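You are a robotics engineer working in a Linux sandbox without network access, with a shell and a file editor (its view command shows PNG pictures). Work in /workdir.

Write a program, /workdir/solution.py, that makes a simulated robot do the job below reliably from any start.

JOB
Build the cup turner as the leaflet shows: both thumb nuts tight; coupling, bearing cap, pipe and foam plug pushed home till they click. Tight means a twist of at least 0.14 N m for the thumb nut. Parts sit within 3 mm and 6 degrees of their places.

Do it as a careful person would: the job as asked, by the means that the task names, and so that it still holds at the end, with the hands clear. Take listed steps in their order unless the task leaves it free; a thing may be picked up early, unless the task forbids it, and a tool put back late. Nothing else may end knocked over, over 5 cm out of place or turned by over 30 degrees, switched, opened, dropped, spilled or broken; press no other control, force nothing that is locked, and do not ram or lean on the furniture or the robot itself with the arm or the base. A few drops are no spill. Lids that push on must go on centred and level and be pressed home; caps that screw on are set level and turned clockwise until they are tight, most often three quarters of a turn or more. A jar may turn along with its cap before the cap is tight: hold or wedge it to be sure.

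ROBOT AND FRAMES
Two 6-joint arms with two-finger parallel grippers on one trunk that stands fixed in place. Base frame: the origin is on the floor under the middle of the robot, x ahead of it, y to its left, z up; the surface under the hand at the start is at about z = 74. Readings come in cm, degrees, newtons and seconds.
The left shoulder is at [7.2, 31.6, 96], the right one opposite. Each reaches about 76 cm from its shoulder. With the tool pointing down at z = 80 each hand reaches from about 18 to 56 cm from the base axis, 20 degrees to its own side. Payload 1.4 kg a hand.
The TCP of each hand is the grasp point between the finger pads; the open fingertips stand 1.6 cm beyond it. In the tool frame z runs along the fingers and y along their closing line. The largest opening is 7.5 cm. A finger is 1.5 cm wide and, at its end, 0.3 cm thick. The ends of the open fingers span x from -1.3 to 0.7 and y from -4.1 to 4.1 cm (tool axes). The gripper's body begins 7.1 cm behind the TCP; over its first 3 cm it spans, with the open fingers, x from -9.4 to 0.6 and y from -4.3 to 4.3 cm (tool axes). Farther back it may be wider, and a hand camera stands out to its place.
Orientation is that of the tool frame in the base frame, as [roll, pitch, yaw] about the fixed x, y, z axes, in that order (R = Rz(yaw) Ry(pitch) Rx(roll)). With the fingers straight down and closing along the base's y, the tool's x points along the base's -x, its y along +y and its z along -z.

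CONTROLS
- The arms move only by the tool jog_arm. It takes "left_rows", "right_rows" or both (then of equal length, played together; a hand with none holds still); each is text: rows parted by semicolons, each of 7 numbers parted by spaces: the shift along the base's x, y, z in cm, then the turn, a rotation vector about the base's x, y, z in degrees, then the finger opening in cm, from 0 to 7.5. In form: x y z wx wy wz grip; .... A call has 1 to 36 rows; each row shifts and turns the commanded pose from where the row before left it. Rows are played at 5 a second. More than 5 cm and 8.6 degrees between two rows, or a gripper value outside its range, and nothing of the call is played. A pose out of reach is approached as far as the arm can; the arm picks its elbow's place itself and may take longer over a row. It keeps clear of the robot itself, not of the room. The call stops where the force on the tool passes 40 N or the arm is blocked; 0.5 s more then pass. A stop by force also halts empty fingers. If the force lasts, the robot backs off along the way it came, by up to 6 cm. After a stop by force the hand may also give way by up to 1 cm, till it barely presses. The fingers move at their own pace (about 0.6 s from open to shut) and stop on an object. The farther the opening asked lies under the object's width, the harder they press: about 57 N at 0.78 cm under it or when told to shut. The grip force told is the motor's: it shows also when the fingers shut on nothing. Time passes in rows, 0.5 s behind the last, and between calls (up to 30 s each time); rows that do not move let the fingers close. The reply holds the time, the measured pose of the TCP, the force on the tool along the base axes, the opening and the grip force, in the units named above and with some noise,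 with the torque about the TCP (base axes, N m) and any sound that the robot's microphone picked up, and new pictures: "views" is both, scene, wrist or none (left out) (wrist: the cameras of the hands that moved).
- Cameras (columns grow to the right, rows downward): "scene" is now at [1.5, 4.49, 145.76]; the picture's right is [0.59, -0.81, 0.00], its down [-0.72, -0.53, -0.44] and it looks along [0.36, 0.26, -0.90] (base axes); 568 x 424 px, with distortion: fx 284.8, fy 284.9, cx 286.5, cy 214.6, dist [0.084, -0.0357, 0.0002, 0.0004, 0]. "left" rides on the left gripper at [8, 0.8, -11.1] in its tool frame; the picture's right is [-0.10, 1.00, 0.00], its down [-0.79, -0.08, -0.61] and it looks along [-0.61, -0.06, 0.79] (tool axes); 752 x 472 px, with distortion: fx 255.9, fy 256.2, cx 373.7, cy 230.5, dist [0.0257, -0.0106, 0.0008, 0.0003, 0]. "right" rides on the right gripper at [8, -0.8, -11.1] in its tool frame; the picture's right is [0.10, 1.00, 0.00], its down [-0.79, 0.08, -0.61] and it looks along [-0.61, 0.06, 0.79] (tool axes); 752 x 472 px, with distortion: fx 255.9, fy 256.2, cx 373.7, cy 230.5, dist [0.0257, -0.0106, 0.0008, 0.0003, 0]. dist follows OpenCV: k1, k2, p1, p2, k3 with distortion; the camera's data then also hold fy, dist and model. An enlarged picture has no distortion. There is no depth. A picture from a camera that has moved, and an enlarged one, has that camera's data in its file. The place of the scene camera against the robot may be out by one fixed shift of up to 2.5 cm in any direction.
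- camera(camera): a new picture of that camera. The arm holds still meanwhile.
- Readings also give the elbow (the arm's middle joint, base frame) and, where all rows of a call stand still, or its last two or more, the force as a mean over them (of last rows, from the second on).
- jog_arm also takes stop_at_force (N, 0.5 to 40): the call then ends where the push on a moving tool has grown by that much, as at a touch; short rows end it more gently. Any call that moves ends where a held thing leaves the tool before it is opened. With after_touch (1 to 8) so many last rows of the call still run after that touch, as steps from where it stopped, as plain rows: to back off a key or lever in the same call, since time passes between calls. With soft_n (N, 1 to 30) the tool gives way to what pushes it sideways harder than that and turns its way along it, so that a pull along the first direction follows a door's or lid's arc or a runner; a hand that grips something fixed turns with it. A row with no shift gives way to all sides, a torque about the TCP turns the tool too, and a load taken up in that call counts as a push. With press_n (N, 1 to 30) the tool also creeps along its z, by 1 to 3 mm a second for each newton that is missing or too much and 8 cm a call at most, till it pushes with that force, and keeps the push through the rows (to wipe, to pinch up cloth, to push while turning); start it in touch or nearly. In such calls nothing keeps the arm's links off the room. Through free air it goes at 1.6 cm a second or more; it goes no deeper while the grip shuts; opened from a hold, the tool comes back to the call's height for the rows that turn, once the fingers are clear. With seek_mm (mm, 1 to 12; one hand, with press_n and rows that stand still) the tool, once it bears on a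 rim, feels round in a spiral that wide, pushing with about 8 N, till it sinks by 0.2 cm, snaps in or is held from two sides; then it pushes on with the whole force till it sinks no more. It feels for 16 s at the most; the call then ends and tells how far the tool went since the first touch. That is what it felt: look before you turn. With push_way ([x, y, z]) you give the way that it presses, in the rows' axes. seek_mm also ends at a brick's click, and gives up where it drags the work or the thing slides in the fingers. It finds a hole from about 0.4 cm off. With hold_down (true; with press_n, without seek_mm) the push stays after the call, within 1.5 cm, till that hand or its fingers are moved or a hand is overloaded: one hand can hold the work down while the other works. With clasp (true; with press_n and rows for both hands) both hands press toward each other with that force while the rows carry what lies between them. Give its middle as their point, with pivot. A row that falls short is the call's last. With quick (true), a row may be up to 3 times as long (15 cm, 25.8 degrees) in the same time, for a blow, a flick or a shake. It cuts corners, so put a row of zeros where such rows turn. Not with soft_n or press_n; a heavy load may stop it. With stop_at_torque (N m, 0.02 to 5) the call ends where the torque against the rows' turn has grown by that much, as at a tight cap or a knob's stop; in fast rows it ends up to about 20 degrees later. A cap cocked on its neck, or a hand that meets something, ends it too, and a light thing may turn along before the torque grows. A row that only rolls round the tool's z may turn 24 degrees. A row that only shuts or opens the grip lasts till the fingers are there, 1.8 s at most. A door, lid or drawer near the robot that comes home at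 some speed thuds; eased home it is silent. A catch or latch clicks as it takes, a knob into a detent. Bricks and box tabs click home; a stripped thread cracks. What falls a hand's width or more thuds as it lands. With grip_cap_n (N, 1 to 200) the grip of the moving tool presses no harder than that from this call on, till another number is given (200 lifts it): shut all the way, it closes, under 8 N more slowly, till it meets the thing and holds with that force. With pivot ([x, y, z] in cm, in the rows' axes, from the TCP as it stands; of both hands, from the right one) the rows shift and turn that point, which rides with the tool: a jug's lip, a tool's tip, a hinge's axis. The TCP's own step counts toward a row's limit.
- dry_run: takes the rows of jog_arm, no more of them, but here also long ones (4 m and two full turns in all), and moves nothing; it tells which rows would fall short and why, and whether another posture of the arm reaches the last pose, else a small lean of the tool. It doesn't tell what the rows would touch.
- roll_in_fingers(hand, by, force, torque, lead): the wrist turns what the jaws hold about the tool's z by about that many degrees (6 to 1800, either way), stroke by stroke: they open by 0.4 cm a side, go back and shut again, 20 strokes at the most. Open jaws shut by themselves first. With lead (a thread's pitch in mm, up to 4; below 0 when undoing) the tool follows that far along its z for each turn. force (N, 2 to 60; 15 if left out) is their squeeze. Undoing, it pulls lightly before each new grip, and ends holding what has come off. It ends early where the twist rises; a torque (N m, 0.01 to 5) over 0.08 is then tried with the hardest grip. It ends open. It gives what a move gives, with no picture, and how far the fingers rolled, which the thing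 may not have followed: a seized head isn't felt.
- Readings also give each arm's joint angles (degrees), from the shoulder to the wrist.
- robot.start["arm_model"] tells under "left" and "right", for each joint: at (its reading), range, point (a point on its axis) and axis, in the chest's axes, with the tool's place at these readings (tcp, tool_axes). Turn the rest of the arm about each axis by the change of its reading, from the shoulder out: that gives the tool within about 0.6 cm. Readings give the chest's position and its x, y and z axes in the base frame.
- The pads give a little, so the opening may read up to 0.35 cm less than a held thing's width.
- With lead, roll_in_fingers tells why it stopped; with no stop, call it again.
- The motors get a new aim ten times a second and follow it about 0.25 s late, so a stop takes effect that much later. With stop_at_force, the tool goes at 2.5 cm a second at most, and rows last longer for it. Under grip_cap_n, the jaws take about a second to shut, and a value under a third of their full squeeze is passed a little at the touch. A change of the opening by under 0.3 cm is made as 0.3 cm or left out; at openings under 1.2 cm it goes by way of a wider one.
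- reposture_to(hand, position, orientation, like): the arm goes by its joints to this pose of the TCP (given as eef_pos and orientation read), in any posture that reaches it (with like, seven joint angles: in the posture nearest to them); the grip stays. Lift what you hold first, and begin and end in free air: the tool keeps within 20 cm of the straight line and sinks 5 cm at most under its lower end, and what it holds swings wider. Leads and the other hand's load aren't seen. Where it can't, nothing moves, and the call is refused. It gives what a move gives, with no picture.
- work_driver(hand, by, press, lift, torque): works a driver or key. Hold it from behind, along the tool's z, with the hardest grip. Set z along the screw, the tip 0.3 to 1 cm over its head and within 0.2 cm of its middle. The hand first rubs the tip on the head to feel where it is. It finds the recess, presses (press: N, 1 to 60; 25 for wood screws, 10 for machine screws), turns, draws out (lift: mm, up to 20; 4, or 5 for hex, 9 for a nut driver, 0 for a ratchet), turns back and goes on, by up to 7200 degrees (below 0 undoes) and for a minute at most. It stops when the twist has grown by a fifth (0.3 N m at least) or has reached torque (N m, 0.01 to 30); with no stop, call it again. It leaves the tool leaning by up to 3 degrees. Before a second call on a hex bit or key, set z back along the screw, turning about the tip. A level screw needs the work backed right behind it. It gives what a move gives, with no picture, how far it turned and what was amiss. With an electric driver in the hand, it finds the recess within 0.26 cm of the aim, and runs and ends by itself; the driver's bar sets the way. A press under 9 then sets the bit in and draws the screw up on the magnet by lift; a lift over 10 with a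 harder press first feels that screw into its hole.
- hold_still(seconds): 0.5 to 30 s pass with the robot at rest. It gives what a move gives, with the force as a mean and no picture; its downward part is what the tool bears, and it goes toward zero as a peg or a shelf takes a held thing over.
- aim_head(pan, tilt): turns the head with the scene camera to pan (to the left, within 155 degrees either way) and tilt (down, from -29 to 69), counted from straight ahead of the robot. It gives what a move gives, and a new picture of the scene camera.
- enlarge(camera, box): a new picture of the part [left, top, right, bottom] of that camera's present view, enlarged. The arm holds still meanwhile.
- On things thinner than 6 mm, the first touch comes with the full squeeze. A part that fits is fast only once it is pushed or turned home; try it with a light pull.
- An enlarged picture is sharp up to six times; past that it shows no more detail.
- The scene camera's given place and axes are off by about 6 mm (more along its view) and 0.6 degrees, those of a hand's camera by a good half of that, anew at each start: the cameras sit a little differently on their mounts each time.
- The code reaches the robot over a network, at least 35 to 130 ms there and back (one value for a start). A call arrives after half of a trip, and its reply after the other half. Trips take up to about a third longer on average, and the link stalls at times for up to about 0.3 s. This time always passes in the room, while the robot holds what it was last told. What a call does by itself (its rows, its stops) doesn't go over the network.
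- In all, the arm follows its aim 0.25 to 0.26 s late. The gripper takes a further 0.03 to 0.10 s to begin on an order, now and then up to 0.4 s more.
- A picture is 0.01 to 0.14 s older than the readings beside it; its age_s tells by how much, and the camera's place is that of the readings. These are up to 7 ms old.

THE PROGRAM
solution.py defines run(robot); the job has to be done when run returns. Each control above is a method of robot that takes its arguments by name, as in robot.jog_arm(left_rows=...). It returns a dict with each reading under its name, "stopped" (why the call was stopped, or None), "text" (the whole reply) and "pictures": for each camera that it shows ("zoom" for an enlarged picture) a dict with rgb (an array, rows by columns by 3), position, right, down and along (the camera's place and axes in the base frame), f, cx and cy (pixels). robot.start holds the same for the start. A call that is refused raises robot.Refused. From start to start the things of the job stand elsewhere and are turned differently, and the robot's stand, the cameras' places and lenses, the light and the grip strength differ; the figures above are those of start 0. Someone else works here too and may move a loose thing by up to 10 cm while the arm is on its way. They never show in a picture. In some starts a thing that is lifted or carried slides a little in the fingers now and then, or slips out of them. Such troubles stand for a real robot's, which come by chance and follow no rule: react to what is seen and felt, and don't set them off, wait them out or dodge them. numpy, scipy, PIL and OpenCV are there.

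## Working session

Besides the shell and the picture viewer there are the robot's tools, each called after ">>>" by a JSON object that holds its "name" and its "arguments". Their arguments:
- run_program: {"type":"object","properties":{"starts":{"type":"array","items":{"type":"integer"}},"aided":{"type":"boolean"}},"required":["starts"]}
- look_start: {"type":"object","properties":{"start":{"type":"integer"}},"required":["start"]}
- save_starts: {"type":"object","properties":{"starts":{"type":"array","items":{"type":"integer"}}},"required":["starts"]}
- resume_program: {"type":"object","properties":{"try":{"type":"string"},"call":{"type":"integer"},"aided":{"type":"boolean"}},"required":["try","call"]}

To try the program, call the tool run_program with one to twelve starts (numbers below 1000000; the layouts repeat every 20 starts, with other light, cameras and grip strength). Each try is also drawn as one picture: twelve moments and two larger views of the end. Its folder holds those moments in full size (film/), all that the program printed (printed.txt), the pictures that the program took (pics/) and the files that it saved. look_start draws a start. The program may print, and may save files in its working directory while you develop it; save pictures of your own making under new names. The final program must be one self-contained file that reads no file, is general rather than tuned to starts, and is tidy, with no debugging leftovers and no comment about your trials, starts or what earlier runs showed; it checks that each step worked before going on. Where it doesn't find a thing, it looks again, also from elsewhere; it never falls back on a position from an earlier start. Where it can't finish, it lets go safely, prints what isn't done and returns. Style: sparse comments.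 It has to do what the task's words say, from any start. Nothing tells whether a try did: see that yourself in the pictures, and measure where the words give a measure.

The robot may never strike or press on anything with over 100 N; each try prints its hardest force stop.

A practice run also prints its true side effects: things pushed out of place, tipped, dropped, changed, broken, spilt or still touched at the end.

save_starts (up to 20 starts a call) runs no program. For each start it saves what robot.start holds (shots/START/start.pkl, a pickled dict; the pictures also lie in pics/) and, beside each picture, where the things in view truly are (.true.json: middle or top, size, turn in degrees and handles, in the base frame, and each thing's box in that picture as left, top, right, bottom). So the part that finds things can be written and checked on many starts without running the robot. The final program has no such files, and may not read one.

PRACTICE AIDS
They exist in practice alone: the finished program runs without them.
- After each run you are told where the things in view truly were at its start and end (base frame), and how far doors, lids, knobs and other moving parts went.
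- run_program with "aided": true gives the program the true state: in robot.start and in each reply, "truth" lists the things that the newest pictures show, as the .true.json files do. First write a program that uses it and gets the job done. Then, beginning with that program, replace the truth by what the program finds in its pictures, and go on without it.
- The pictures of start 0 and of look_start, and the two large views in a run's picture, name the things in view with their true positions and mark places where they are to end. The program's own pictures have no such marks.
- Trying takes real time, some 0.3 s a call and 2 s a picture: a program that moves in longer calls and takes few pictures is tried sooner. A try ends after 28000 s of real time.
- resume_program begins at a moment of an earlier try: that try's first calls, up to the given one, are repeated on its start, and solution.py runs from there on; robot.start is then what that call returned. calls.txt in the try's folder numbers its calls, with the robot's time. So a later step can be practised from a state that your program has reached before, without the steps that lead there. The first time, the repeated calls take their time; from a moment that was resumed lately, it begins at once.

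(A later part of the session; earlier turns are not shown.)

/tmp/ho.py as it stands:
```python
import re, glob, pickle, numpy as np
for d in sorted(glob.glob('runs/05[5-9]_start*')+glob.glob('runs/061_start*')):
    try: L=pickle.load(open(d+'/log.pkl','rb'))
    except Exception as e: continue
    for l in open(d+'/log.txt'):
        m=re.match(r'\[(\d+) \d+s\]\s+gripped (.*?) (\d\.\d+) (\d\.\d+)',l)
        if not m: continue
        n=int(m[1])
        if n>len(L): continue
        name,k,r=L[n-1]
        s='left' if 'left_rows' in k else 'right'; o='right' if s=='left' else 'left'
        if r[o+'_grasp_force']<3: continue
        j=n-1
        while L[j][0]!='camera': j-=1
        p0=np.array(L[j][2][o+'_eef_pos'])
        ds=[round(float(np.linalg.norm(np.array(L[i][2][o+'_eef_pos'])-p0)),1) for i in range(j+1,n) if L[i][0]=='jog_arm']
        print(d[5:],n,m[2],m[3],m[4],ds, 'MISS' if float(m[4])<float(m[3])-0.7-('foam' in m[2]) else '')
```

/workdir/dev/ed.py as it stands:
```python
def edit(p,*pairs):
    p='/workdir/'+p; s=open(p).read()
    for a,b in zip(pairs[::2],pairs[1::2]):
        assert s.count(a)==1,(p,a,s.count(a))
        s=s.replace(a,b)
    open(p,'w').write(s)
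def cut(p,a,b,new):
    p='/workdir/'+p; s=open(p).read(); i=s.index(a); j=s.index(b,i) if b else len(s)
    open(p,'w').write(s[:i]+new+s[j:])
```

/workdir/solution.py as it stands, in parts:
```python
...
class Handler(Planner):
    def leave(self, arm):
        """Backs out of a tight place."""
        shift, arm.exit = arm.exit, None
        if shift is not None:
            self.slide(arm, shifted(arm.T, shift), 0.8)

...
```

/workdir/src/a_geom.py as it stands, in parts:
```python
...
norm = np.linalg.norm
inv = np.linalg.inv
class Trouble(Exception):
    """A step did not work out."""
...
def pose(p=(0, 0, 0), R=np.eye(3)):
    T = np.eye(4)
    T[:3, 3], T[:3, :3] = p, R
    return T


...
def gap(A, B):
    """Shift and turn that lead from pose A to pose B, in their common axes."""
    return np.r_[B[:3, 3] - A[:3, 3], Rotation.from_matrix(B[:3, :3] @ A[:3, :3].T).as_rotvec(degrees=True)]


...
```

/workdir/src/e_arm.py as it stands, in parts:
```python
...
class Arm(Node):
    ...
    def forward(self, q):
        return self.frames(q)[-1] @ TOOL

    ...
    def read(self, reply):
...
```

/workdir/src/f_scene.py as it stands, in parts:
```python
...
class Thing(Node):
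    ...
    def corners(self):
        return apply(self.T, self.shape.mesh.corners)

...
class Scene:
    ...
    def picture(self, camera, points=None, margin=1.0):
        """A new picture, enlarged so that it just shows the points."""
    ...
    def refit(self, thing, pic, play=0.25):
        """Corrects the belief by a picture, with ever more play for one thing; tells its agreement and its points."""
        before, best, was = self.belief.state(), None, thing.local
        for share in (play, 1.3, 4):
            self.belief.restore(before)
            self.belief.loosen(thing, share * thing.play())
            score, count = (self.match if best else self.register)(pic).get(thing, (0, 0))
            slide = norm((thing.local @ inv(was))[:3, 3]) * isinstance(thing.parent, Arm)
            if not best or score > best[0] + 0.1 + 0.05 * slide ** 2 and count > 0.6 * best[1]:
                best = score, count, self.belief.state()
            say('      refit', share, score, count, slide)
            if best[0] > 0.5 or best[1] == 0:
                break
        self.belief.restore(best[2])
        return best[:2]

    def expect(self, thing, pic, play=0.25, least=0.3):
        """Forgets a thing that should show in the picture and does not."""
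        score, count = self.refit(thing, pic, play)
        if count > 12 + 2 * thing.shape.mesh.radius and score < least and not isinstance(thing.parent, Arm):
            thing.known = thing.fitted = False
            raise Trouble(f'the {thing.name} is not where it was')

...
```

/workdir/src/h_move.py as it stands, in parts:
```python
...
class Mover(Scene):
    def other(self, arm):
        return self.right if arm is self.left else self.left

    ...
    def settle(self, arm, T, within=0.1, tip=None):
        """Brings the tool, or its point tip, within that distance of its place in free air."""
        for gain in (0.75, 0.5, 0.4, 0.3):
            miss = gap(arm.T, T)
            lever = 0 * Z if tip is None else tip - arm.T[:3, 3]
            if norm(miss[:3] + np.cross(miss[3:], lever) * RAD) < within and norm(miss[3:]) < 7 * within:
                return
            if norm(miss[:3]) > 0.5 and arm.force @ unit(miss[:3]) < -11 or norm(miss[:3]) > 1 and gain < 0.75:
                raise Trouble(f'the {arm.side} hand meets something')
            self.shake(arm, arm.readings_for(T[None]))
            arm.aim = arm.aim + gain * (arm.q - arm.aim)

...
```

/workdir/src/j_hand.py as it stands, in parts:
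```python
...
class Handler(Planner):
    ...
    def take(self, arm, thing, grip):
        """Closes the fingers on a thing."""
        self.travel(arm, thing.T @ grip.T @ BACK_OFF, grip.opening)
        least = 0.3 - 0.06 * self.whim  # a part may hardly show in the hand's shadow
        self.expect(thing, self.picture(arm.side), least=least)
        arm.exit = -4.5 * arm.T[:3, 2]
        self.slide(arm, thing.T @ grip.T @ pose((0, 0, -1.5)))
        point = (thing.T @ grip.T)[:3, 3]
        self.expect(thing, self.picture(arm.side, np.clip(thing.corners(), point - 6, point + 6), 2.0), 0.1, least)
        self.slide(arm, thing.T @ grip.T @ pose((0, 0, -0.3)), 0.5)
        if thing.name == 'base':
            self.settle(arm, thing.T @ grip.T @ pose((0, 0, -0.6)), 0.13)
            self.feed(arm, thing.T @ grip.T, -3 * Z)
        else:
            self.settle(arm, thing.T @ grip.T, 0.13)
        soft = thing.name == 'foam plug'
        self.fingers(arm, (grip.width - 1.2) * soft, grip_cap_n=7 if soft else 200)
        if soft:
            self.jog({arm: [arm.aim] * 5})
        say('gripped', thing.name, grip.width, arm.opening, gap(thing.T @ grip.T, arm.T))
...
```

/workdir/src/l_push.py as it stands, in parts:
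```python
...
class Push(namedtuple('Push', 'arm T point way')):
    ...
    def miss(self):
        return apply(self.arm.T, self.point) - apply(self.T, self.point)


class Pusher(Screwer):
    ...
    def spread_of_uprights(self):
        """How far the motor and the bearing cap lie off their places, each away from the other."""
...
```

```bash
cd /workdir && sed -i "s/p0=np.array(L\[j\]\[2\]/p0=np.array(L[j-1][2]/" /tmp/ho.py && python /tmp/ho.py
```

```text
055_start37 327 second nut 2.20 2.04 [0.0, 0.1, 0.1, 0.2, 0.3] 
055_start38 516 bearing cap 1.20 1.11 [0.0, 0.0, 0.1, 0.2, 0.2, 0.2, 0.6] 
055_start52 352 coupling 2.70 2.60 [0.0, 0.0, 0.1, 0.1, 0.1, 0.1, 0.1] 
055_start52 366 coupling 2.70 2.74 [0.0, 0.0, 0.0, 0.0, 0.1, 0.1] 
057_start40 546 bearing cap 1.20 1.04 [0.0, 0.0, 0.1, 0.1, 0.1, 0.1] 
057_start40 562 bearing cap 1.20 1.04 [0.0, 0.0, 0.0, 0.0, 0.1, 0.3, 0.7] 
057_start40 629 bearing cap 1.20 1.06 [0.0, 0.1, 0.1, 0.1, 0.1, 0.1] 
057_start40 721 pipe 2.14 1.99 [0.0, 0.0, 0.0, 0.0, 0.0, 0.0, 0.1] 
057_start42 520 bearing cap 1.20 1.06 [0.0, 0.0, 0.1, 0.1, 0.1, 0.1, 0.2] 
057_start42 591 pipe 2.14 1.98 [0.0, 0.0, 0.0, 0.1, 0.1, 0.1, 0.1] 
057_start42 642 foam plug 5.60 4.42 [0.0, 0.0, 0.0, 0.0, 0.0] 
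057_start45 506 bearing cap 1.20 1.04 [0.0, 0.0, 0.1, 0.1, 0.1, 0.1] 
057_start45 521 bearing cap 1.20 1.04 [0.0, 0.0, 0.0, 0.1, 0.1, 0.1] 
057_start45 603 bearing cap 1.20 1.06 [0.0, 0.0, 0.1, 0.1, 0.1, 0.1] 
057_start45 678 pipe 2.14 2.00 [0.0, 0.0, 0.0, 0.1, 0.1, 0.1, 0.1] 
057_start48 334 second nut 2.20 2.08 [0.0, 0.0, 0.0, 0.1, 0.1, 0.1] 
057_start48 526 bearing cap 1.20 1.06 [0.0, 0.0, 0.0, 0.0, 0.0, 0.1, 0.0] 
057_start48 541 bearing cap 1.20 1.06 [0.0, 0.0, 0.1, 0.1, 0.1] 
057_start48 586 pipe 2.14 1.98 [0.0, 0.0, 0.0, 0.0, 0.1] 
057_start51 491 bearing cap 1.20 1.04 [0.0, 0.0, 0.1, 0.1, 0.1, 0.1, 0.1] 
057_start51 574 pipe 2.14 1.99 [0.0, 0.0, 0.1, 0.1, 0.1, 0.1, 0.1] 
057_start51 621 foam plug 5.60 4.44 [0.1, 0.0, 0.0, 0.1, 0.1, 0.1] 
057_start53 672 bearing cap 1.20 1.07 [0.0, 0.0, 0.0, 0.1, 0.1, 0.1, 0.1] 
057_start53 686 bearing cap 1.20 1.07 [0.0, 0.1, 0.1, 0.1, 0.1] 
057_start53 780 bearing cap 1.20 1.07 [0.0, 0.0, 0.0, 0.0, 0.0, 0.1] 
057_start53 852 pipe 2.14 2.00 [0.0, 0.0, 0.0, 0.0, 0.1, 0.1, 0.1] 
057_start54 496 bearing cap 1.20 1.06 [0.0, 0.0, 0.1, 0.1, 0.1, 0.1, 0.1] 
057_start54 510 bearing cap 1.20 1.05 [0.0, 0.0, 0.0, 0.0, 0.1, 0.0] 
057_start54 573 bearing cap 1.20 1.06 [0.0, 0.0, 0.1, 0.1, 0.1, 0.1] 
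057_start54 642 pipe 2.14 1.99 [0.0, 0.0, 0.0, 0.0, 0.0] 
057_start55 630 bearing cap 1.20 1.07 [0.0, 0.1, 0.1, 0.1, 0.1, 0.2, 0.2] 
057_start55 644 bearing cap 1.20 1.07 [0.0, 0.0, 0.0, 0.1, 0.1] 
057_start55 733 bearing cap 1.20 1.07 [0.0, 0.0, 0.0, 0.0, 0.0, 0.0] 
057_start55 802 pipe 2.14 1.96 [0.0, 0.0, 0.0, 0.1, 0.1, 0.1, 0.1] 
057_start56 516 bearing cap 1.20 1.06 [0.0, 0.1, 0.1, 0.1, 0.1, 0.2, 0.2] 
057_start56 579 pipe 2.14 1.98 [0.0, 0.0, 0.0, 0.0, 0.1, 0.1] 
057_start56 627 foam plug 5.60 4.40 [0.0, 0.0, 0.1, 0.1, 0.1, 0.0] 
057_start57 295 second nut 2.20 2.05 [0.0, 0.2, 0.1, 0.1, 0.2] 
057_start57 487 bearing cap 1.20 1.04 [0.0, 0.0, 0.1, 0.1, 0.1, 0.1] 
057_start57 502 bearing cap 1.20 1.06 [0.0, 0.0, 0.1, 0.1, 0.1, 0.1, 0.1] 
057_start57 566 pipe 2.14 1.98 [0.0, 0.0, 0.1, 0.1, 0.1, 0.1] 
057_start59 454 bearing cap 1.20 1.07 [0.0, 0.0, 0.0, 0.0, 0.1, 0.1] 
057_start59 468 bearing cap 1.20 1.07 [0.0, 0.0, 0.1, 0.1, 0.1, 0.1] 
057_start59 537 bearing cap 1.20 1.07 [0.0, 0.0, 0.0, 0.1, 0.0] 
057_start59 592 bearing cap 1.20 1.07 [0.1, 0.1, 0.1, 0.2, 0.2, 0.2, 0.2] 
057_start59 714 pipe 2.14 2.00 [0.0, 0.0, 0.0, 0.1, 0.1, 0.1, 0.1] 
057_start66 286 second nut 2.20 2.04 [0.0, 0.0, 0.0, 0.1, 0.1] 
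057_start66 548 bearing cap 1.20 1.04 [0.0, 0.0, 0.0, 0.1, 0.1, 0.1] 
057_start66 618 pipe 2.14 1.96 [0.0, 0.0, 0.0, 0.0, 0.1, 0.1, 0.1] 
058_start61 540 bearing cap 1.20 1.06 [0.0, 0.0, 0.1, 0.1] 
058_start61 555 bearing cap 1.20 1.06 [0.0, 0.0, 0.1, 0.1, 0.1, 0.1, 0.1] 
058_start61 607 pipe 2.14 1.99 [0.0, 0.0, 0.0, 0.0, 0.1, 0.1] 
058_start61 672 foam plug 5.60 4.34 [0.0, 0.0, 0.0, 0.0, 0.1, 0.1] 
058_start62 502 bearing cap 1.20 1.08 [0.0, 0.0, 0.1, 0.1, 0.1, 0.1, 0.1] 
058_start62 514 bearing cap 1.20 1.05 [0.0, 0.0, 0.0, 0.0] 
058_start62 615 bearing cap 1.20 1.05 [0.0, 0.0, 0.1, 0.1, 0.1, 0.1] 
058_start62 669 pipe 2.14 1.97 [0.0, 0.0, 0.0, 0.1, 0.1, 0.1, 0.1] 
058_start62 734 foam plug 5.60 4.32 [0.0, 0.0, 0.0, 0.1, 0.1, 0.1, 0.1] 
058_start63 488 bearing cap 1.20 1.05 [0.0, 0.0, 0.0, 0.1, 0.1, 0.1, 0.1] 
058_start63 500 bearing cap 1.20 1.05 [0.0, 0.1, 0.1, 0.1] 
058_start63 578 bearing cap 1.20 1.05 [0.0, 0.0, 0.1, 0.1, 0.1, 0.1, 0.1] 
058_start63 669 pipe 2.14 2.01 [0.1, 0.1, 0.1, 0.1, 0.1, 0.1] 
058_start64 504 bearing cap 1.20 1.06 [0.0, 0.0, 0.1, 0.1, 0.1] 
058_start64 519 bearing cap 1.20 1.06 [0.0, 0.0, 0.1, 0.1, 0.1, 0.1] 
058_start64 591 bearing cap 1.20 1.06 [0.0, 0.0, 0.0, 0.0, 0.0, 0.1, 0.1] 
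058_start64 685 pipe 2.14 2.01 [0.0, 0.0, 0.0, 0.0, 0.0, 0.0, 0.0] 
058_start67 581 bearing cap 1.20 1.07 [0.0, 0.0, 0.0, 0.0, 0.0, 0.0, 0.1] 
058_start67 594 bearing cap 1.20 1.05 [0.0, 0.0, 0.0, 0.1, 0.1] 
058_start67 644 pipe 2.14 2.00 [0.0, 0.0, 0.0, 0.0, 0.1] 
058_start70 539 bearing cap 1.20 1.06 [0.0, 0.0, 0.0, 0.0, 0.1, 0.1, 0.1] 
058_start70 551 bearing cap 1.20 1.06 [0.0, 0.0, 0.0, 0.0] 
058_start70 603 pipe 2.14 1.98 [0.0, 0.0, 0.0, 0.0, 0.1, 0.1, 0.1] 
058_start70 662 foam plug 5.60 4.37 [0.0, 0.0, 0.0, 0.0, 0.0, 0.0] 
058_start71 540 bearing cap 1.20 1.06 [0.0, 0.0, 0.1, 0.1, 0.1] 
058_start71 555 bearing cap 1.20 1.06 [0.0, 0.0, 0.0, 0.0, 0.0, 0.0] 
058_start71 630 bearing cap 1.20 1.06 [0.0, 0.0, 0.0, 0.0, 0.1, 0.1, 0.1] 
058_start71 685 pipe 2.14 2.01 [0.0, 0.0, 0.1, 0.1, 0.1, 0.1, 0.1] 
058_start71 747 foam plug 5.60 4.33 [0.0, 0.0, 0.0, 0.0, 0.0, 0.0, 0.0] 
058_start72 524 bearing cap 1.20 1.05 [0.0, 0.0, 0.1, 0.1, 0.1, 0.1, 0.2] 
058_start72 539 bearing cap 1.20 1.05 [0.0, 0.0, 0.0, 0.1, 0.1, 0.1, 0.1] 
058_start72 612 bearing cap 1.20 1.08 [0.0, 0.1, 0.0] 
058_start72 625 bearing cap 1.20 1.06 [0.0, 0.0, 0.1, 0.1, 0.1] 
058_start72 703 pipe 2.14 1.97 [0.0, 0.0, 0.0, 0.1, 0.1, 0.1, 0.1] 
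058_start73 643 bearing cap 1.20 1.05 [0.0, 0.0, 0.0, 0.0, 0.0] 
058_start73 656 bearing cap 1.20 1.05 [0.0, 0.1, 0.1, 0.1] 
058_start73 729 bearing cap 1.20 1.05 [0.0, 0.0, 0.0, 0.0, 0.0, 0.0] 
058_start73 804 pipe 2.14 1.99 [0.0, 0.0, 0.0, 0.1, 0.1] 
058_start78 176 clamp bar 1.20 1.13 [0.0, 0.0, 0.1, 0.1] 
058_start78 189 clamp bar 1.80 1.68 [0.0, 0.0, 0.1, 0.1, 0.1] 
058_start78 489 bearing cap 1.20 1.07 [0.0, 0.0, 0.0, 0.1, 0.1, 0.1, 0.1] 
058_start78 504 bearing cap 1.20 1.05 [0.0, 0.1, 0.2, 0.2, 0.2, 0.3, 0.2] 
058_start78 558 pipe 2.14 1.99 [0.0, 0.0, 0.1, 0.1, 0.1, 0.1, 0.1] 
058_start79 367 coupling 2.70 2.20 [0.5, 2.1, 3.9, 4.1, 4.3, 4.4, 4.2] 
061_start64 499 bearing cap 1.20 1.06 [0.0, 0.0, 0.0, 0.0, 0.1] 
061_start64 513 bearing cap 1.20 1.06 [0.0, 0.0, 0.1, 0.1, 0.1] 
061_start64 562 pipe 2.14 1.98 [0.1, 0.1, 0.1, 0.1, 0.1, 0.1, 0.1] 
061_start69 498 bearing cap 1.20 1.06 [0.0, 0.0, 0.0, 0.0, 0.1, 0.1] 
061_start69 513 bearing cap 1.20 1.06 [0.0, 0.0, 0.1, 0.1, 0.1, 0.1, 0.1] 
061_start69 579 bearing cap 1.20 1.06 [0.0, 0.0, 0.1, 0.1, 0.1] 
061_start69 676 pipe 2.14 1.98 [0.0, 0.0, 0.0, 0.0, 0.0, 0.0, 0.0] 
061_start80 450 bearing cap 1.20 1.06 [0.0, 0.0, 0.0, 0.1, 0.1, 0.1, 0.1] 
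061_start80 463 bearing cap 1.20 1.06 [0.0, 0.0, 0.0, 0.0, 0.0] 
061_start80 513 pipe 2.14 1.99 [0.0, 0.0, 0.0, 0.0, 0.0, 0.0, 0.0] 
061_start85 486 bearing cap 1.20 1.06 [0.0, 0.1, 0.1, 0.1, 0.1, 0.1, 0.1] 
061_start85 498 bearing cap 1.20 1.04 [0.0, 0.0, 0.0, 0.0] 
061_start85 543 pipe 2.14 1.98 [0.0, 0.0, 0.0, 0.1, 0.1] 
061_start86 131 drip tray 5.60 5.50 [0.1, 0.2, 0.2, 0.3] 
061_start86 153 drip tray 5.60 5.50 [0.0, 0.0, 0.1, 0.1, 0.1, 0.1, 0.1] 
061_start86 272 first nut 2.20 2.11 [0.0, 0.0, 0.1, 0.1, 0.1, 0.1] 
061_start86 621 bearing cap 1.20 1.05 [0.0, 0.1, 0.1, 0.1, 0.1, 0.1, 0.2] 
061_start86 699 pipe 2.14 1.99 [0.0, 0.0, 0.0, 0.1, 0.1, 0.1, 0.1] 
061_start88 315 second nut 2.20 2.07 [0.0, 0.0, 0.0, 0.1] 
061_start88 506 bearing cap 1.20 1.09 [0.3, 1.5, 0.5, 0.5, 0.5, 0.4, 0.5] 
061_start88 517 bearing cap 1.20 1.05 [0.0, 0.0, 0.1] 
061_start88 562 pipe 2.14 1.99 [0.0, 0.0, 0.0, 0.1, 0.1, 0.1] 
061_start89 72 first nut 2.20 0.00 [0.3, 1.7, 3.1, 3.5, 3.6, 3.6, 2.7] MISS
061_start89 89 first nut 1.30 1.28 [0.0, 0.0, 0.1, 0.2, 0.2, 0.2, 0.3] 
061_start89 103 first nut 2.20 2.16 [0.0, 0.0, 0.1, 0.1, 0.1] 
061_start89 577 bush 1.82 0.15 [0.2, 1.1, 2.3, 2.5, 2.7, 2.8, 2.4] MISS
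061_start89 593 bush 1.82 1.77 [0.0, 0.0, 0.1, 0.1, 0.1, 0.1] 
061_start89 636 bearing cap 1.20 1.05 [0.0, 0.0, 0.1, 0.1, 0.1] 
061_start89 649 bearing cap 1.20 1.05 [0.0, 0.0, 0.0, 0.0, 0.0] 
061_start89 722 pipe 2.14 1.97 [0.0, 0.0, 0.0, 0.1, 0.1] 
061_start94 456 bearing cap 1.20 1.06 [0.0, 0.0, 0.1, 0.1, 0.1, 0.1, 0.1] 
061_start94 469 bearing cap 1.20 1.06 [0.0, 0.0, 0.0, 0.0, 0.0] 
061_start94 539 bearing cap 1.20 1.08 [0.0, 0.0, 0.1, 0.1, 0.1] 
061_start94 611 pipe 2.14 1.98 [0.0, 0.0, 0.1, 0.1, 0.1] 
061_start95 556 bearing cap 1.20 1.05 [0.0, 0.1, 0.1, 0.1, 0.1, 0.1, 0.1] 
061_start95 568 bearing cap 1.20 1.05 [0.0, 0.0, 0.1] 
061_start95 635 bearing cap 1.20 1.05 [0.0, 0.0, 0.0, 0.0, 0.1, 0.0] 
061_start95 706 pipe 2.14 1.97 [0.0, 0.0, 0.1, 0.1, 0.1, 0.1, 0.1] 
061_start96 452 bearing cap 1.20 1.06 [0.0, 0.0, 0.1, 0.1, 0.2, 0.2] 
061_start96 514 pipe 2.14 1.99 [0.0, 0.0, 0.1, 0.1, 0.1, 0.1, 0.1] 
061_start96 561 foam plug 5.60 4.26 [0.0, 0.0, 0.0, 0.0, 0.1, 0.1, 0.1] 
061_start97 341 second nut 2.20 0.00 [0.4, 1.8, 3.3, 3.6, 3.6, 3.7, 3.7] MISS
061_start97 356 second nut 2.20 2.05 [0.0, 0.0, 0.2, 0.1, 0.1, 0.2, 0.2] 
061_start97 553 bearing cap 1.20 1.05 [0.0, 0.0, 0.0, 0.1, 0.1, 0.1] 
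061_start97 567 bearing cap 1.20 1.05 [0.0, 0.0, 0.1, 0.1, 0.1, 0.2] 
061_start97 615 pipe 2.14 1.98 [0.0, 0.0, 0.0, 0.0, 0.0] 
061_start99 473 bearing cap 1.20 1.07 [0.0, 0.1, 0.1] 
061_start99 488 bearing cap 1.20 1.04 [0.0, 0.0, 0.0, 0.0, 0.0, 0.1] 
061_start99 538 pipe 2.14 1.97 [0.0, 0.0, 0.0, 0.0, 0.0, 0.1, 0.1] 
```

```bash
cd /workdir && cat > /tmp/e.py <<'E'
exec(open('/workdir/dev/ed.py').read())
edit('src/j_hand.py', """        self.slide(arm, thing.T @ grip.T @ pose((0, 0, -1.5)))
        point = (thing.T @ grip.T)[:3, 3]
        self.expect(thing, self.picture(arm.side, np.clip(thing.corners(), point - 6, point + 6), 2.0), 0.1, least)
        self.slide(arm, thing.T @ grip.T @ pose((0, 0, -0.3)), 0.5)
""", """        other = self.other(arm)
        stood = other.forward(other.q)
        for back in (3.2, 1.5) if thing is other.held else (1.5,):
            self.slide(arm, thing.T @ grip.T @ pose(-back * Z))
            point = (thing.T @ grip.T)[:3, 3]
            self.expect(thing, self.picture(arm.side, np.clip(thing.corners(), point - 6, point + 6), 2.0), 0.1, least)
            if back > 2:
                self.settle(arm, thing.T @ grip.T @ pose(-back * Z), 0.15)
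        self.slide(arm, thing.T @ grip.T @ pose(-0.3 * Z), 0.5)
        if thing is other.held and norm(gap(stood, other.forward(other.q))[:3]) > 0.9:
            raise Trouble('the hands meet')
""", "self.settle(arm, thing.T @ grip.T @ pose((0, 0, -0.6)), 0.13)", "self.settle(arm, thing.T @ grip.T @ pose(-0.6 * Z), 0.13)")
edit('src/h_move.py', "norm(miss[:3]) > 1 and gain < 0.75", "norm(miss[:3]) > 1 and gain < 0.5")
edit('src/f_scene.py', """            slide = norm((thing.local @ inv(was))[:3, 3]) * isinstance(thing.parent, Arm)
""", """            held = isinstance(thing.parent, Arm)
            slide = norm((thing.local @ inv(was))[:3, 3]) if held else min(norm(gap(was, thing.local)[:3]), 1.5)
""")
E
python /tmp/e.py && cat dev/build.py && cat src/l_push.py
```

```text
import sys,glob,re
src=''.join(open(f).read() for f in sorted(glob.glob('/workdir/src/*.py')))
if len(sys.argv)==1:
    src=re.sub(r'(?m)^ *(say|spy|checkpoint)\(.*\n','',src)
for f in sys.argv[1:]:
    if '=' in f: src+='\n'+f+'\n'
    else: src+='\n\n'+open('/workdir/dev/'+f+'.py').read()
compile(src,'solution.py','exec')
open('/workdir/solution.py','w').write(src)
print(len(src.splitlines()),'lines')


# ---------------------------------------------------------------- push fits

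class Push(namedtuple('Push', 'arm T point way')):
    """A hand at the pose T that pushes along way, at a point given in the tool's frame."""

    def deeper(self, depth):
        return self._replace(T=shifted(self.T, depth * self.way))

    def miss(self):
        return apply(self.arm.T, self.point) - apply(self.T, self.point)


class Pusher(Screwer):
    def stance(self, arm, room, node, point, way, turns, opening):
        """The cost and pose of fingertips that push that way at a point; all is in the node's frame."""
        tips = np.clip(5 * way @ turns[:, :3, :3], -1, 1) * (0.4, 0.25 * (not opening), 0) + TIP * Z
        local = shifted(turns, point - np.einsum('kij,kj->ki', turns[:, :3, :3], tips))
        poses, ahead = node.T @ local, node.T[:3, :3] @ way
        q = arm.readings_for(poses)
        lead = arm.give(q, apply(node.T, point), 25 * ahead)
        ease = np.minimum(arm.ease(poses), arm.ease(poses @ BACK_OFF))
        ease = np.minimum(ease, np.nan_to_num(np.minimum(q + lead - LOW, HIGH - q - lead).min(1)))
        cost = np.where(ease > 3, np.abs(np.nan_to_num(lead)).max(1) / 2 + 25 / np.maximum(ease, 1), np.inf)
        hand = arm.hand_balls(opening)
        for k in np.argsort(cost)[:np.isfinite(cost).sum()]:
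            if TRUNK.clearance(moved(arm.forward(q[k] + lead[k]), hand)) > 0 and all(
                    self.clearance(arm, room, arm.readings_for(T), hand[hand[:, 2] < top]) > 0.5
                    for T, top in ((poses[k], -1), (shifted(poses[k], -2.5 * ahead), 2), (poses[k] @ BACK_OFF, 2))):
                return cost[k], local[k]
        return np.inf, None

    def touch(self, arms, node, point, way, turns, opening):
        """Sets the fingertips of one of the arms before a point of node, ready to push."""
        stances = {arm: self.stance(arm, self.room(arm, arms), node, point, way, turns, opening) for arm in arms}
        arm = min(arms, key=lambda a: stances[a][0])
        (cost, local), ahead = stances[arm], node.T[:3, :3] @ way
        if cost == np.inf:
            raise Trouble(f'no hand can push on the {node.name}')
        say('touch', arm.side, cost, (node.T @ local)[:3, 2], (node.T @ local)[:3, 0])
        if len(arms) > 1:
            self.park(self.other(arm))
        self.travel(arm, shifted(node.T @ local, -2.5 * ahead), max(opening, 1))
        self.register(self.picture(arm.side))
        arm.order, arm.exit = opening, -3 * ahead
        self.shake(arm, arm.line(shifted(node.T @ local, -0.6 * ahead), 0.6), 5)
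        return Push(arm, node.T @ local, apply(inv(local), point), ahead)

    def hold_base(self, arm):
        turns = np.array([a @ b for a in about(1, np.arange(130, 231, 5)) for b in HALF_TURN])
        with contextlib.suppress(Trouble):
            return self.touch([arm], self.things['base'], (11, 0, 2.1), -Z, turns, WIDEST)
        return self.touch([arm], self.things['base'], (13.8, 0, 2.1), -Z, turns, WIDEST)

    def on_axis(self, arm, thing, x, z=0.0):
        """Shut fingers before an end face."""
        turns = np.array([a @ b @ c for a in about(2, np.arange(-45, 46, 15) + 180 * (x > 0))
                          for b in about(1, np.arange(90, 151, 10)) for c in about(2, np.arange(0, 360, 45))])
        return self.touch([arm], thing, (x, 0, z), -np.sign(x) * X, turns, 0)

    def on_top(self, cap, aside):
        """Shut fingers whose ends lie flat across the middle of the cap, so that it cannot roll."""
        turns = np.array([a @ turn(180 * Y) @ b for a in about(0, np.arange(-28, 29, 4)) for b in HALF_TURN])
        return self.touch(self.arms, cap, (aside, 0, 0.7), -Z, turns, 0)

    def bear(self, loads):
        """Has each hand push with its force; tells why that was stopped, if it was."""
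        aims = {}
        for push, force in loads:
            q = push.arm.readings_for(push.T)
            q = push.arm.q if np.isnan(q).any() else q
            aims[push.arm] = q + push.arm.give(q, apply(push.T, push.point), force * push.way)
        rows = int(max(norm(gap(arm.forward(arm.aim), arm.forward(aim))[:3]) for arm, aim in aims.items()) / 1.25) + 1
        shares = np.minimum(np.arange(1, rows + 5) / rows, 1)[:, None]
        return self.jog({arm: arm.aim + shares * (aim - arm.aim) + tremor(rows, 4) for arm, aim in aims.items()})

    def press(self, push, thing, most, brace=None):
        """Pushes ever harder, while the other hand keeps pace, till the part clicks or that force is reached."""
        way, seat = push.way, SEATS[thing.name]

        def bear(force, depth):
            loads = [(push.deeper(depth), force)]
            if brace:
                loads.append((brace, min(2 * force, 5 + 0.9 * force) if brace.way[2] < -0.7 else max(force - 1, 0)))
            return self.bear(loads)

        force, gone = 0, 0
        stopped = bear(0, 0.15)
        # A push that the joints' friction hides ends as "blocked", but only after it has been given in full.
        while not self.clicked() and force < most and (not stopped or 'blocked' in stopped):
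            miss = push.miss()
            say('press', force, miss @ way, miss - (miss @ way) * way, push.arm.force, brace and (brace.arm.force, gap(brace.T, brace.arm.T)))
            force, gone = force + 2 * (miss @ way - gone < 0.3), miss @ way
            if gone > seat.proud + seat.within + 0.8 + 0.05 * force or norm(miss - gone * way) > 1.5:
                break
            stopped = bear(force, gone + 0.12)
        for share in (0.6, 0.25, 0):
            stopped = stopped or bear(share * force, gone - 0.04 * (1 - share) * force)
        say('pressed', force, gone, stopped, self.clicked())

    def brace(self, arm):
        """Sets the other hand so that the work stays put under this arm's push along the pipe."""
        if arm is self.right:
            return self.on_axis(self.left, self.things['motor'], -1.7)
        return self.hold_base(self.right)

    def press_held(self, arm, thing, opening):
        """Pushes the pipe home, or the coupling so far onto the shaft that it stays there."""
        seat, half_way = SEATS[thing.name], thing.name == 'coupling'
        if half_way and self.short(thing) < -0.3 and not self.clicked():  # only its wide bore goes on so far
            thing.local = thing.local @ thing.shape.flips[0]
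            raise Trouble('the coupling is the wrong way round')
        if not self.clicked():
            brace, tilt = self.brace(arm), turn(-LEAN * half_way * self.seat(thing)[0][:3, 1])
            tip = apply(thing.T, seat.tip)
            T = pose(tip) @ tilt @ pose(-tip) @ arm.T
            push = Push(arm, T, thing.local[:3, 3], tilt[:3, :3] @ self.seat(thing)[1])
            self.press(push, thing, seat.force + self.whim, brace)
        self.leave(self.other(arm))
        if half_way and not self.clicked():
            self.belief.loosen(self.things['motor upright'], self.things['motor upright'].play())
            self.refit(thing, self.picture(arm.side, apply(thing.T, seat.tip) + 5 * CUBE, 0))
            say('stays', self.short(thing), self.lean('motor'), gap(self.seat(thing)[0], thing.T)[:3])
        if not self.clicked() and not (half_way and self.short(thing) < 0.95):
            raise Trouble(f'the {thing.name} does not go on')
        self.release(arm, thing, opening, 0.55 * (not self.clicked()))

    def squeeze_home(self, coupling):
        """Squeezes the motor and the coupling between the fingers of one hand."""
        upright, width = self.things['motor upright'], 6.35 + max(self.short(coupling), 0.3)
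        holds = grips((width / 2 - 1.2, 0, 7.5), X, min(width, 7), (0,))
        rooms = {arm: self.room(arm, (coupling, self.things['motor'], self.other(arm))) for arm in self.arms}
        options = [(Station(arm, holds, upright.T[None], 2 * Z, rooms[arm], (0.3,), spare=-1).cheapest()[2], arm)
                   for arm in self.arms]
        grip, arm = min(options, key=lambda option: option[0].cost)
        if grip.T is None:
            raise Trouble('no hand can span the motor and the coupling')

        def at(height, back):
            return upright.T @ pose((2.55 - back - grip.T[0, 3], 0, 0)) @ grip.T @ pose(-height * Z)

        self.park(self.other(arm))
        self.travel(arm, at(7, 0.6), WIDEST)
        self.expect(coupling, self.picture(arm.side))
        arm.exit = -7 * arm.T[:3, 2]
        self.slide(arm, at(4.8, 0.6))
        self.close_look(arm.side, apply(upright.T, (2, 0, 7.5)), 4)
        self.settle(arm, at(3.5, 0.5), 0.15)
        self.settle(arm, at(3.4, 0), 0.1)
        self.feed(arm, at(0, 0), 0 * Z)
        say('spanned', arm.side, grip.cost, width, gap(at(0, 0), arm.T), arm.force)
        if norm(gap(at(0, 0), arm.T)[:3]) < 0.8:
            self.slide(arm, at(0, 0.55), 0.3)
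            for force in (24, 36, 200):
                if not self.clicked():
                    self.fingers(arm, 0, grip_cap_n=force)
                    self.jog({arm: [arm.aim] * 3})
                    say('squeezed', force, arm.opening, arm.force, self.sounds)
        self.fingers(arm, WIDEST, grip_cap_n=200)

    def press_cap(self, cap):
        """The cap looks alike on both sides but snaps on one only; on the other it lies flush and is turned over."""
        for aside in (0, 0.15, -0.15):
            push = self.on_top(cap, aside)
            self.press(push, cap, SEATS[cap.name].force)
            self.leave(push.arm)
            if self.clicked():
                return
            camera, _ = self.look_at(cap, 22, 70, cap.T[:3, 0])
            self.expect(cap, self.picture(camera))
            self.expect(cap, self.picture(camera, cap.corners()))
            say('cap stands', self.short(cap))
            if self.short(cap) < SEATS[cap.name].proud / 2:
                break
        cap.local, cap.twins = cap.local @ turn(180 * Y), HALF_TURN

    def spread_of_uprights(self):
        """How far the motor and the bearing cap lie off their places, each away from the other."""
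        uprights = [self.things[name] for name in ('motor upright', 'pipe upright')]
        base = self.things['base']
        camera, _ = self.look_at(uprights[0], 24, 50, base.T[:3, 1], point=apply(base.T, (-7, 0, 13)))
        for thing in (base, *uprights):
            self.belief.loosen(thing, thing.play() / (1 + 2 * (thing is base)))
        self.register(self.picture(camera))
        for upright in uprights:
            self.refit(upright, self.picture(camera, upright.corners(), 4), 0.7)
        say('lean', self.lean('motor'), self.lean('bearing cap'), [gap(pose(SEATS[u.name].at), u.local) for u in uprights])
        return np.array([-self.lean('motor'), self.lean('bearing cap')])

    def straighten(self):
        """Presses the uprights straight, as the pushes along the pipe leave them leaning apart in their slots."""
        beyond = np.zeros(2)
        for repeat in range(4):
            off = self.spread_of_uprights()
            if off.max() < 0.14 and off.min() > -0.2:
                return
            beyond = np.clip(beyond + 0.7 * off * (repeat > 0), -0.1, 0.3)
            self.park(self.right)
            pushes = [self.on_axis(self.left, self.things['motor'], -1.7),
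                      self.on_axis(self.right, self.things['bearing cap'], 0.6, 0.4)]
            pushes = [push.deeper(depth) for push, depth in zip(pushes, off + beyond)]
            forces = np.zeros(2)
            for _ in range(14):
                stopped = self.bear(list(zip(pushes, forces)))
                lagging = np.array([push.miss() @ push.way for push in pushes]) < 0.04 * forces - 0.04
                say('straighten', forces, [push.miss() @ push.way for push in pushes], self.left.force, self.right.force)
                if stopped or not lagging.any():
                    break
                forces = np.minimum(forces + 0.5 * lagging, forces.min() + 3.5)
            self.bear([(push.deeper(-0.6), 0) for push in pushes])
            for arm in self.arms:
                self.leave(arm)

    def press_loose(self, thing):
        """Pushes a part home that stands before its seat by itself."""
        if thing.name == 'coupling':
            self.squeeze_home(thing)
        elif thing.name == 'bearing cap':
            self.press_cap(thing)
        else:
            self.park(self.left)
            push = self.on_axis(self.right, thing, 2.8)
            self.press(push, thing, SEATS[thing.name].force + self.whim, self.brace(self.right))
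        for arm in self.arms[::-1]:
            self.leave(arm)
        if not self.clicked():
            raise Trouble(f'the {thing.name} does not click')
```

```bash
cd /workdir && cat > /tmp/e.py <<'E'
exec(open('/workdir/dev/ed.py').read())
edit('src/l_push.py', """        for repeat in range(4):
            off = self.spread_of_uprights()
            if off.max() < 0.14 and off.min() > -0.2:
""", """        for repeat in range(5):
            off = self.spread_of_uprights()
            if off.max() < 0.14 and off.min() > -0.2 or repeat == 4 and np.abs(off).max() < 0.3:
""", """            for arm in self.arms:
                self.leave(arm)

    def press_loose""", """            for arm in self.arms:
                self.leave(arm)
        raise Trouble('the uprights still lean')

    def press_loose""")
E
python /tmp/e.py && export OMP_NUM_THREADS=1 OPENBLAS_NUM_THREADS=1 && (time python dev/mock.py 4 coupling 2>&1 | tail -8 | cut -c1-160); python dev/build.py && python dev/lint.py; grep -n "say\|spy\|checkpoint\|traceback\|nm(" solution.py; head -30 solution.py
```

```text
[0 0s] ways foam plug target (1 0) ((5.01 left False))
[0 0s] fed 1.97 [0. 0. 0.] [1.97 0.   0.  ]
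[0 0s] fed -0.20 [0. 0. 0.] [-0.2  0.   0. ]
[0 0s] foam plug sits [ 0. -0. -0.  0.  0.  0.]
[0 0s] touch right 3.66 [ 0.    0.98 -0.17] [-1.  0. -0.]
[0 0s] touch left 6.14 [ 0.66 -0.66 -0.34] [ 0.24 -0.24  0.94]
[0 0s] STEP built
[0 0s] lean -0.00 0.00 ([-0.  0. -0.  0.  0.  0.] [ 0.  0. -0.  0.  0.  0.])
2821 lines
unused consts []
undefined set()
unused attrs set()
long []
"""Builds the cup turner.

Models of the parts are fitted to the pictures. One Kalman filter holds the poses of all things together with the
errors of the arms and cameras, so a held part can be brought onto its place by sight.
Lengths are in cm, angles in degrees, and poses are 4x4 matrices.
"""
import contextlib
import functools
import itertools
from collections import namedtuple

import cv2
import numpy as np
from scipy.ndimage import gaussian_filter1d
from scipy.spatial.transform import Rotation

X, Y, Z = np.eye(3)
SAME = np.eye(4)
CUBE = np.array(list(itertools.product((-1, 1), repeat=3)))
RAD = np.pi / 180
norm = np.linalg.norm
inv = np.linalg.inv


class Trouble(Exception):
    """A step did not work out."""


# ---------------------------------------------------------------- geometry

real	0m36.989s
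user	0m36.687s
sys	0m0.182s
```

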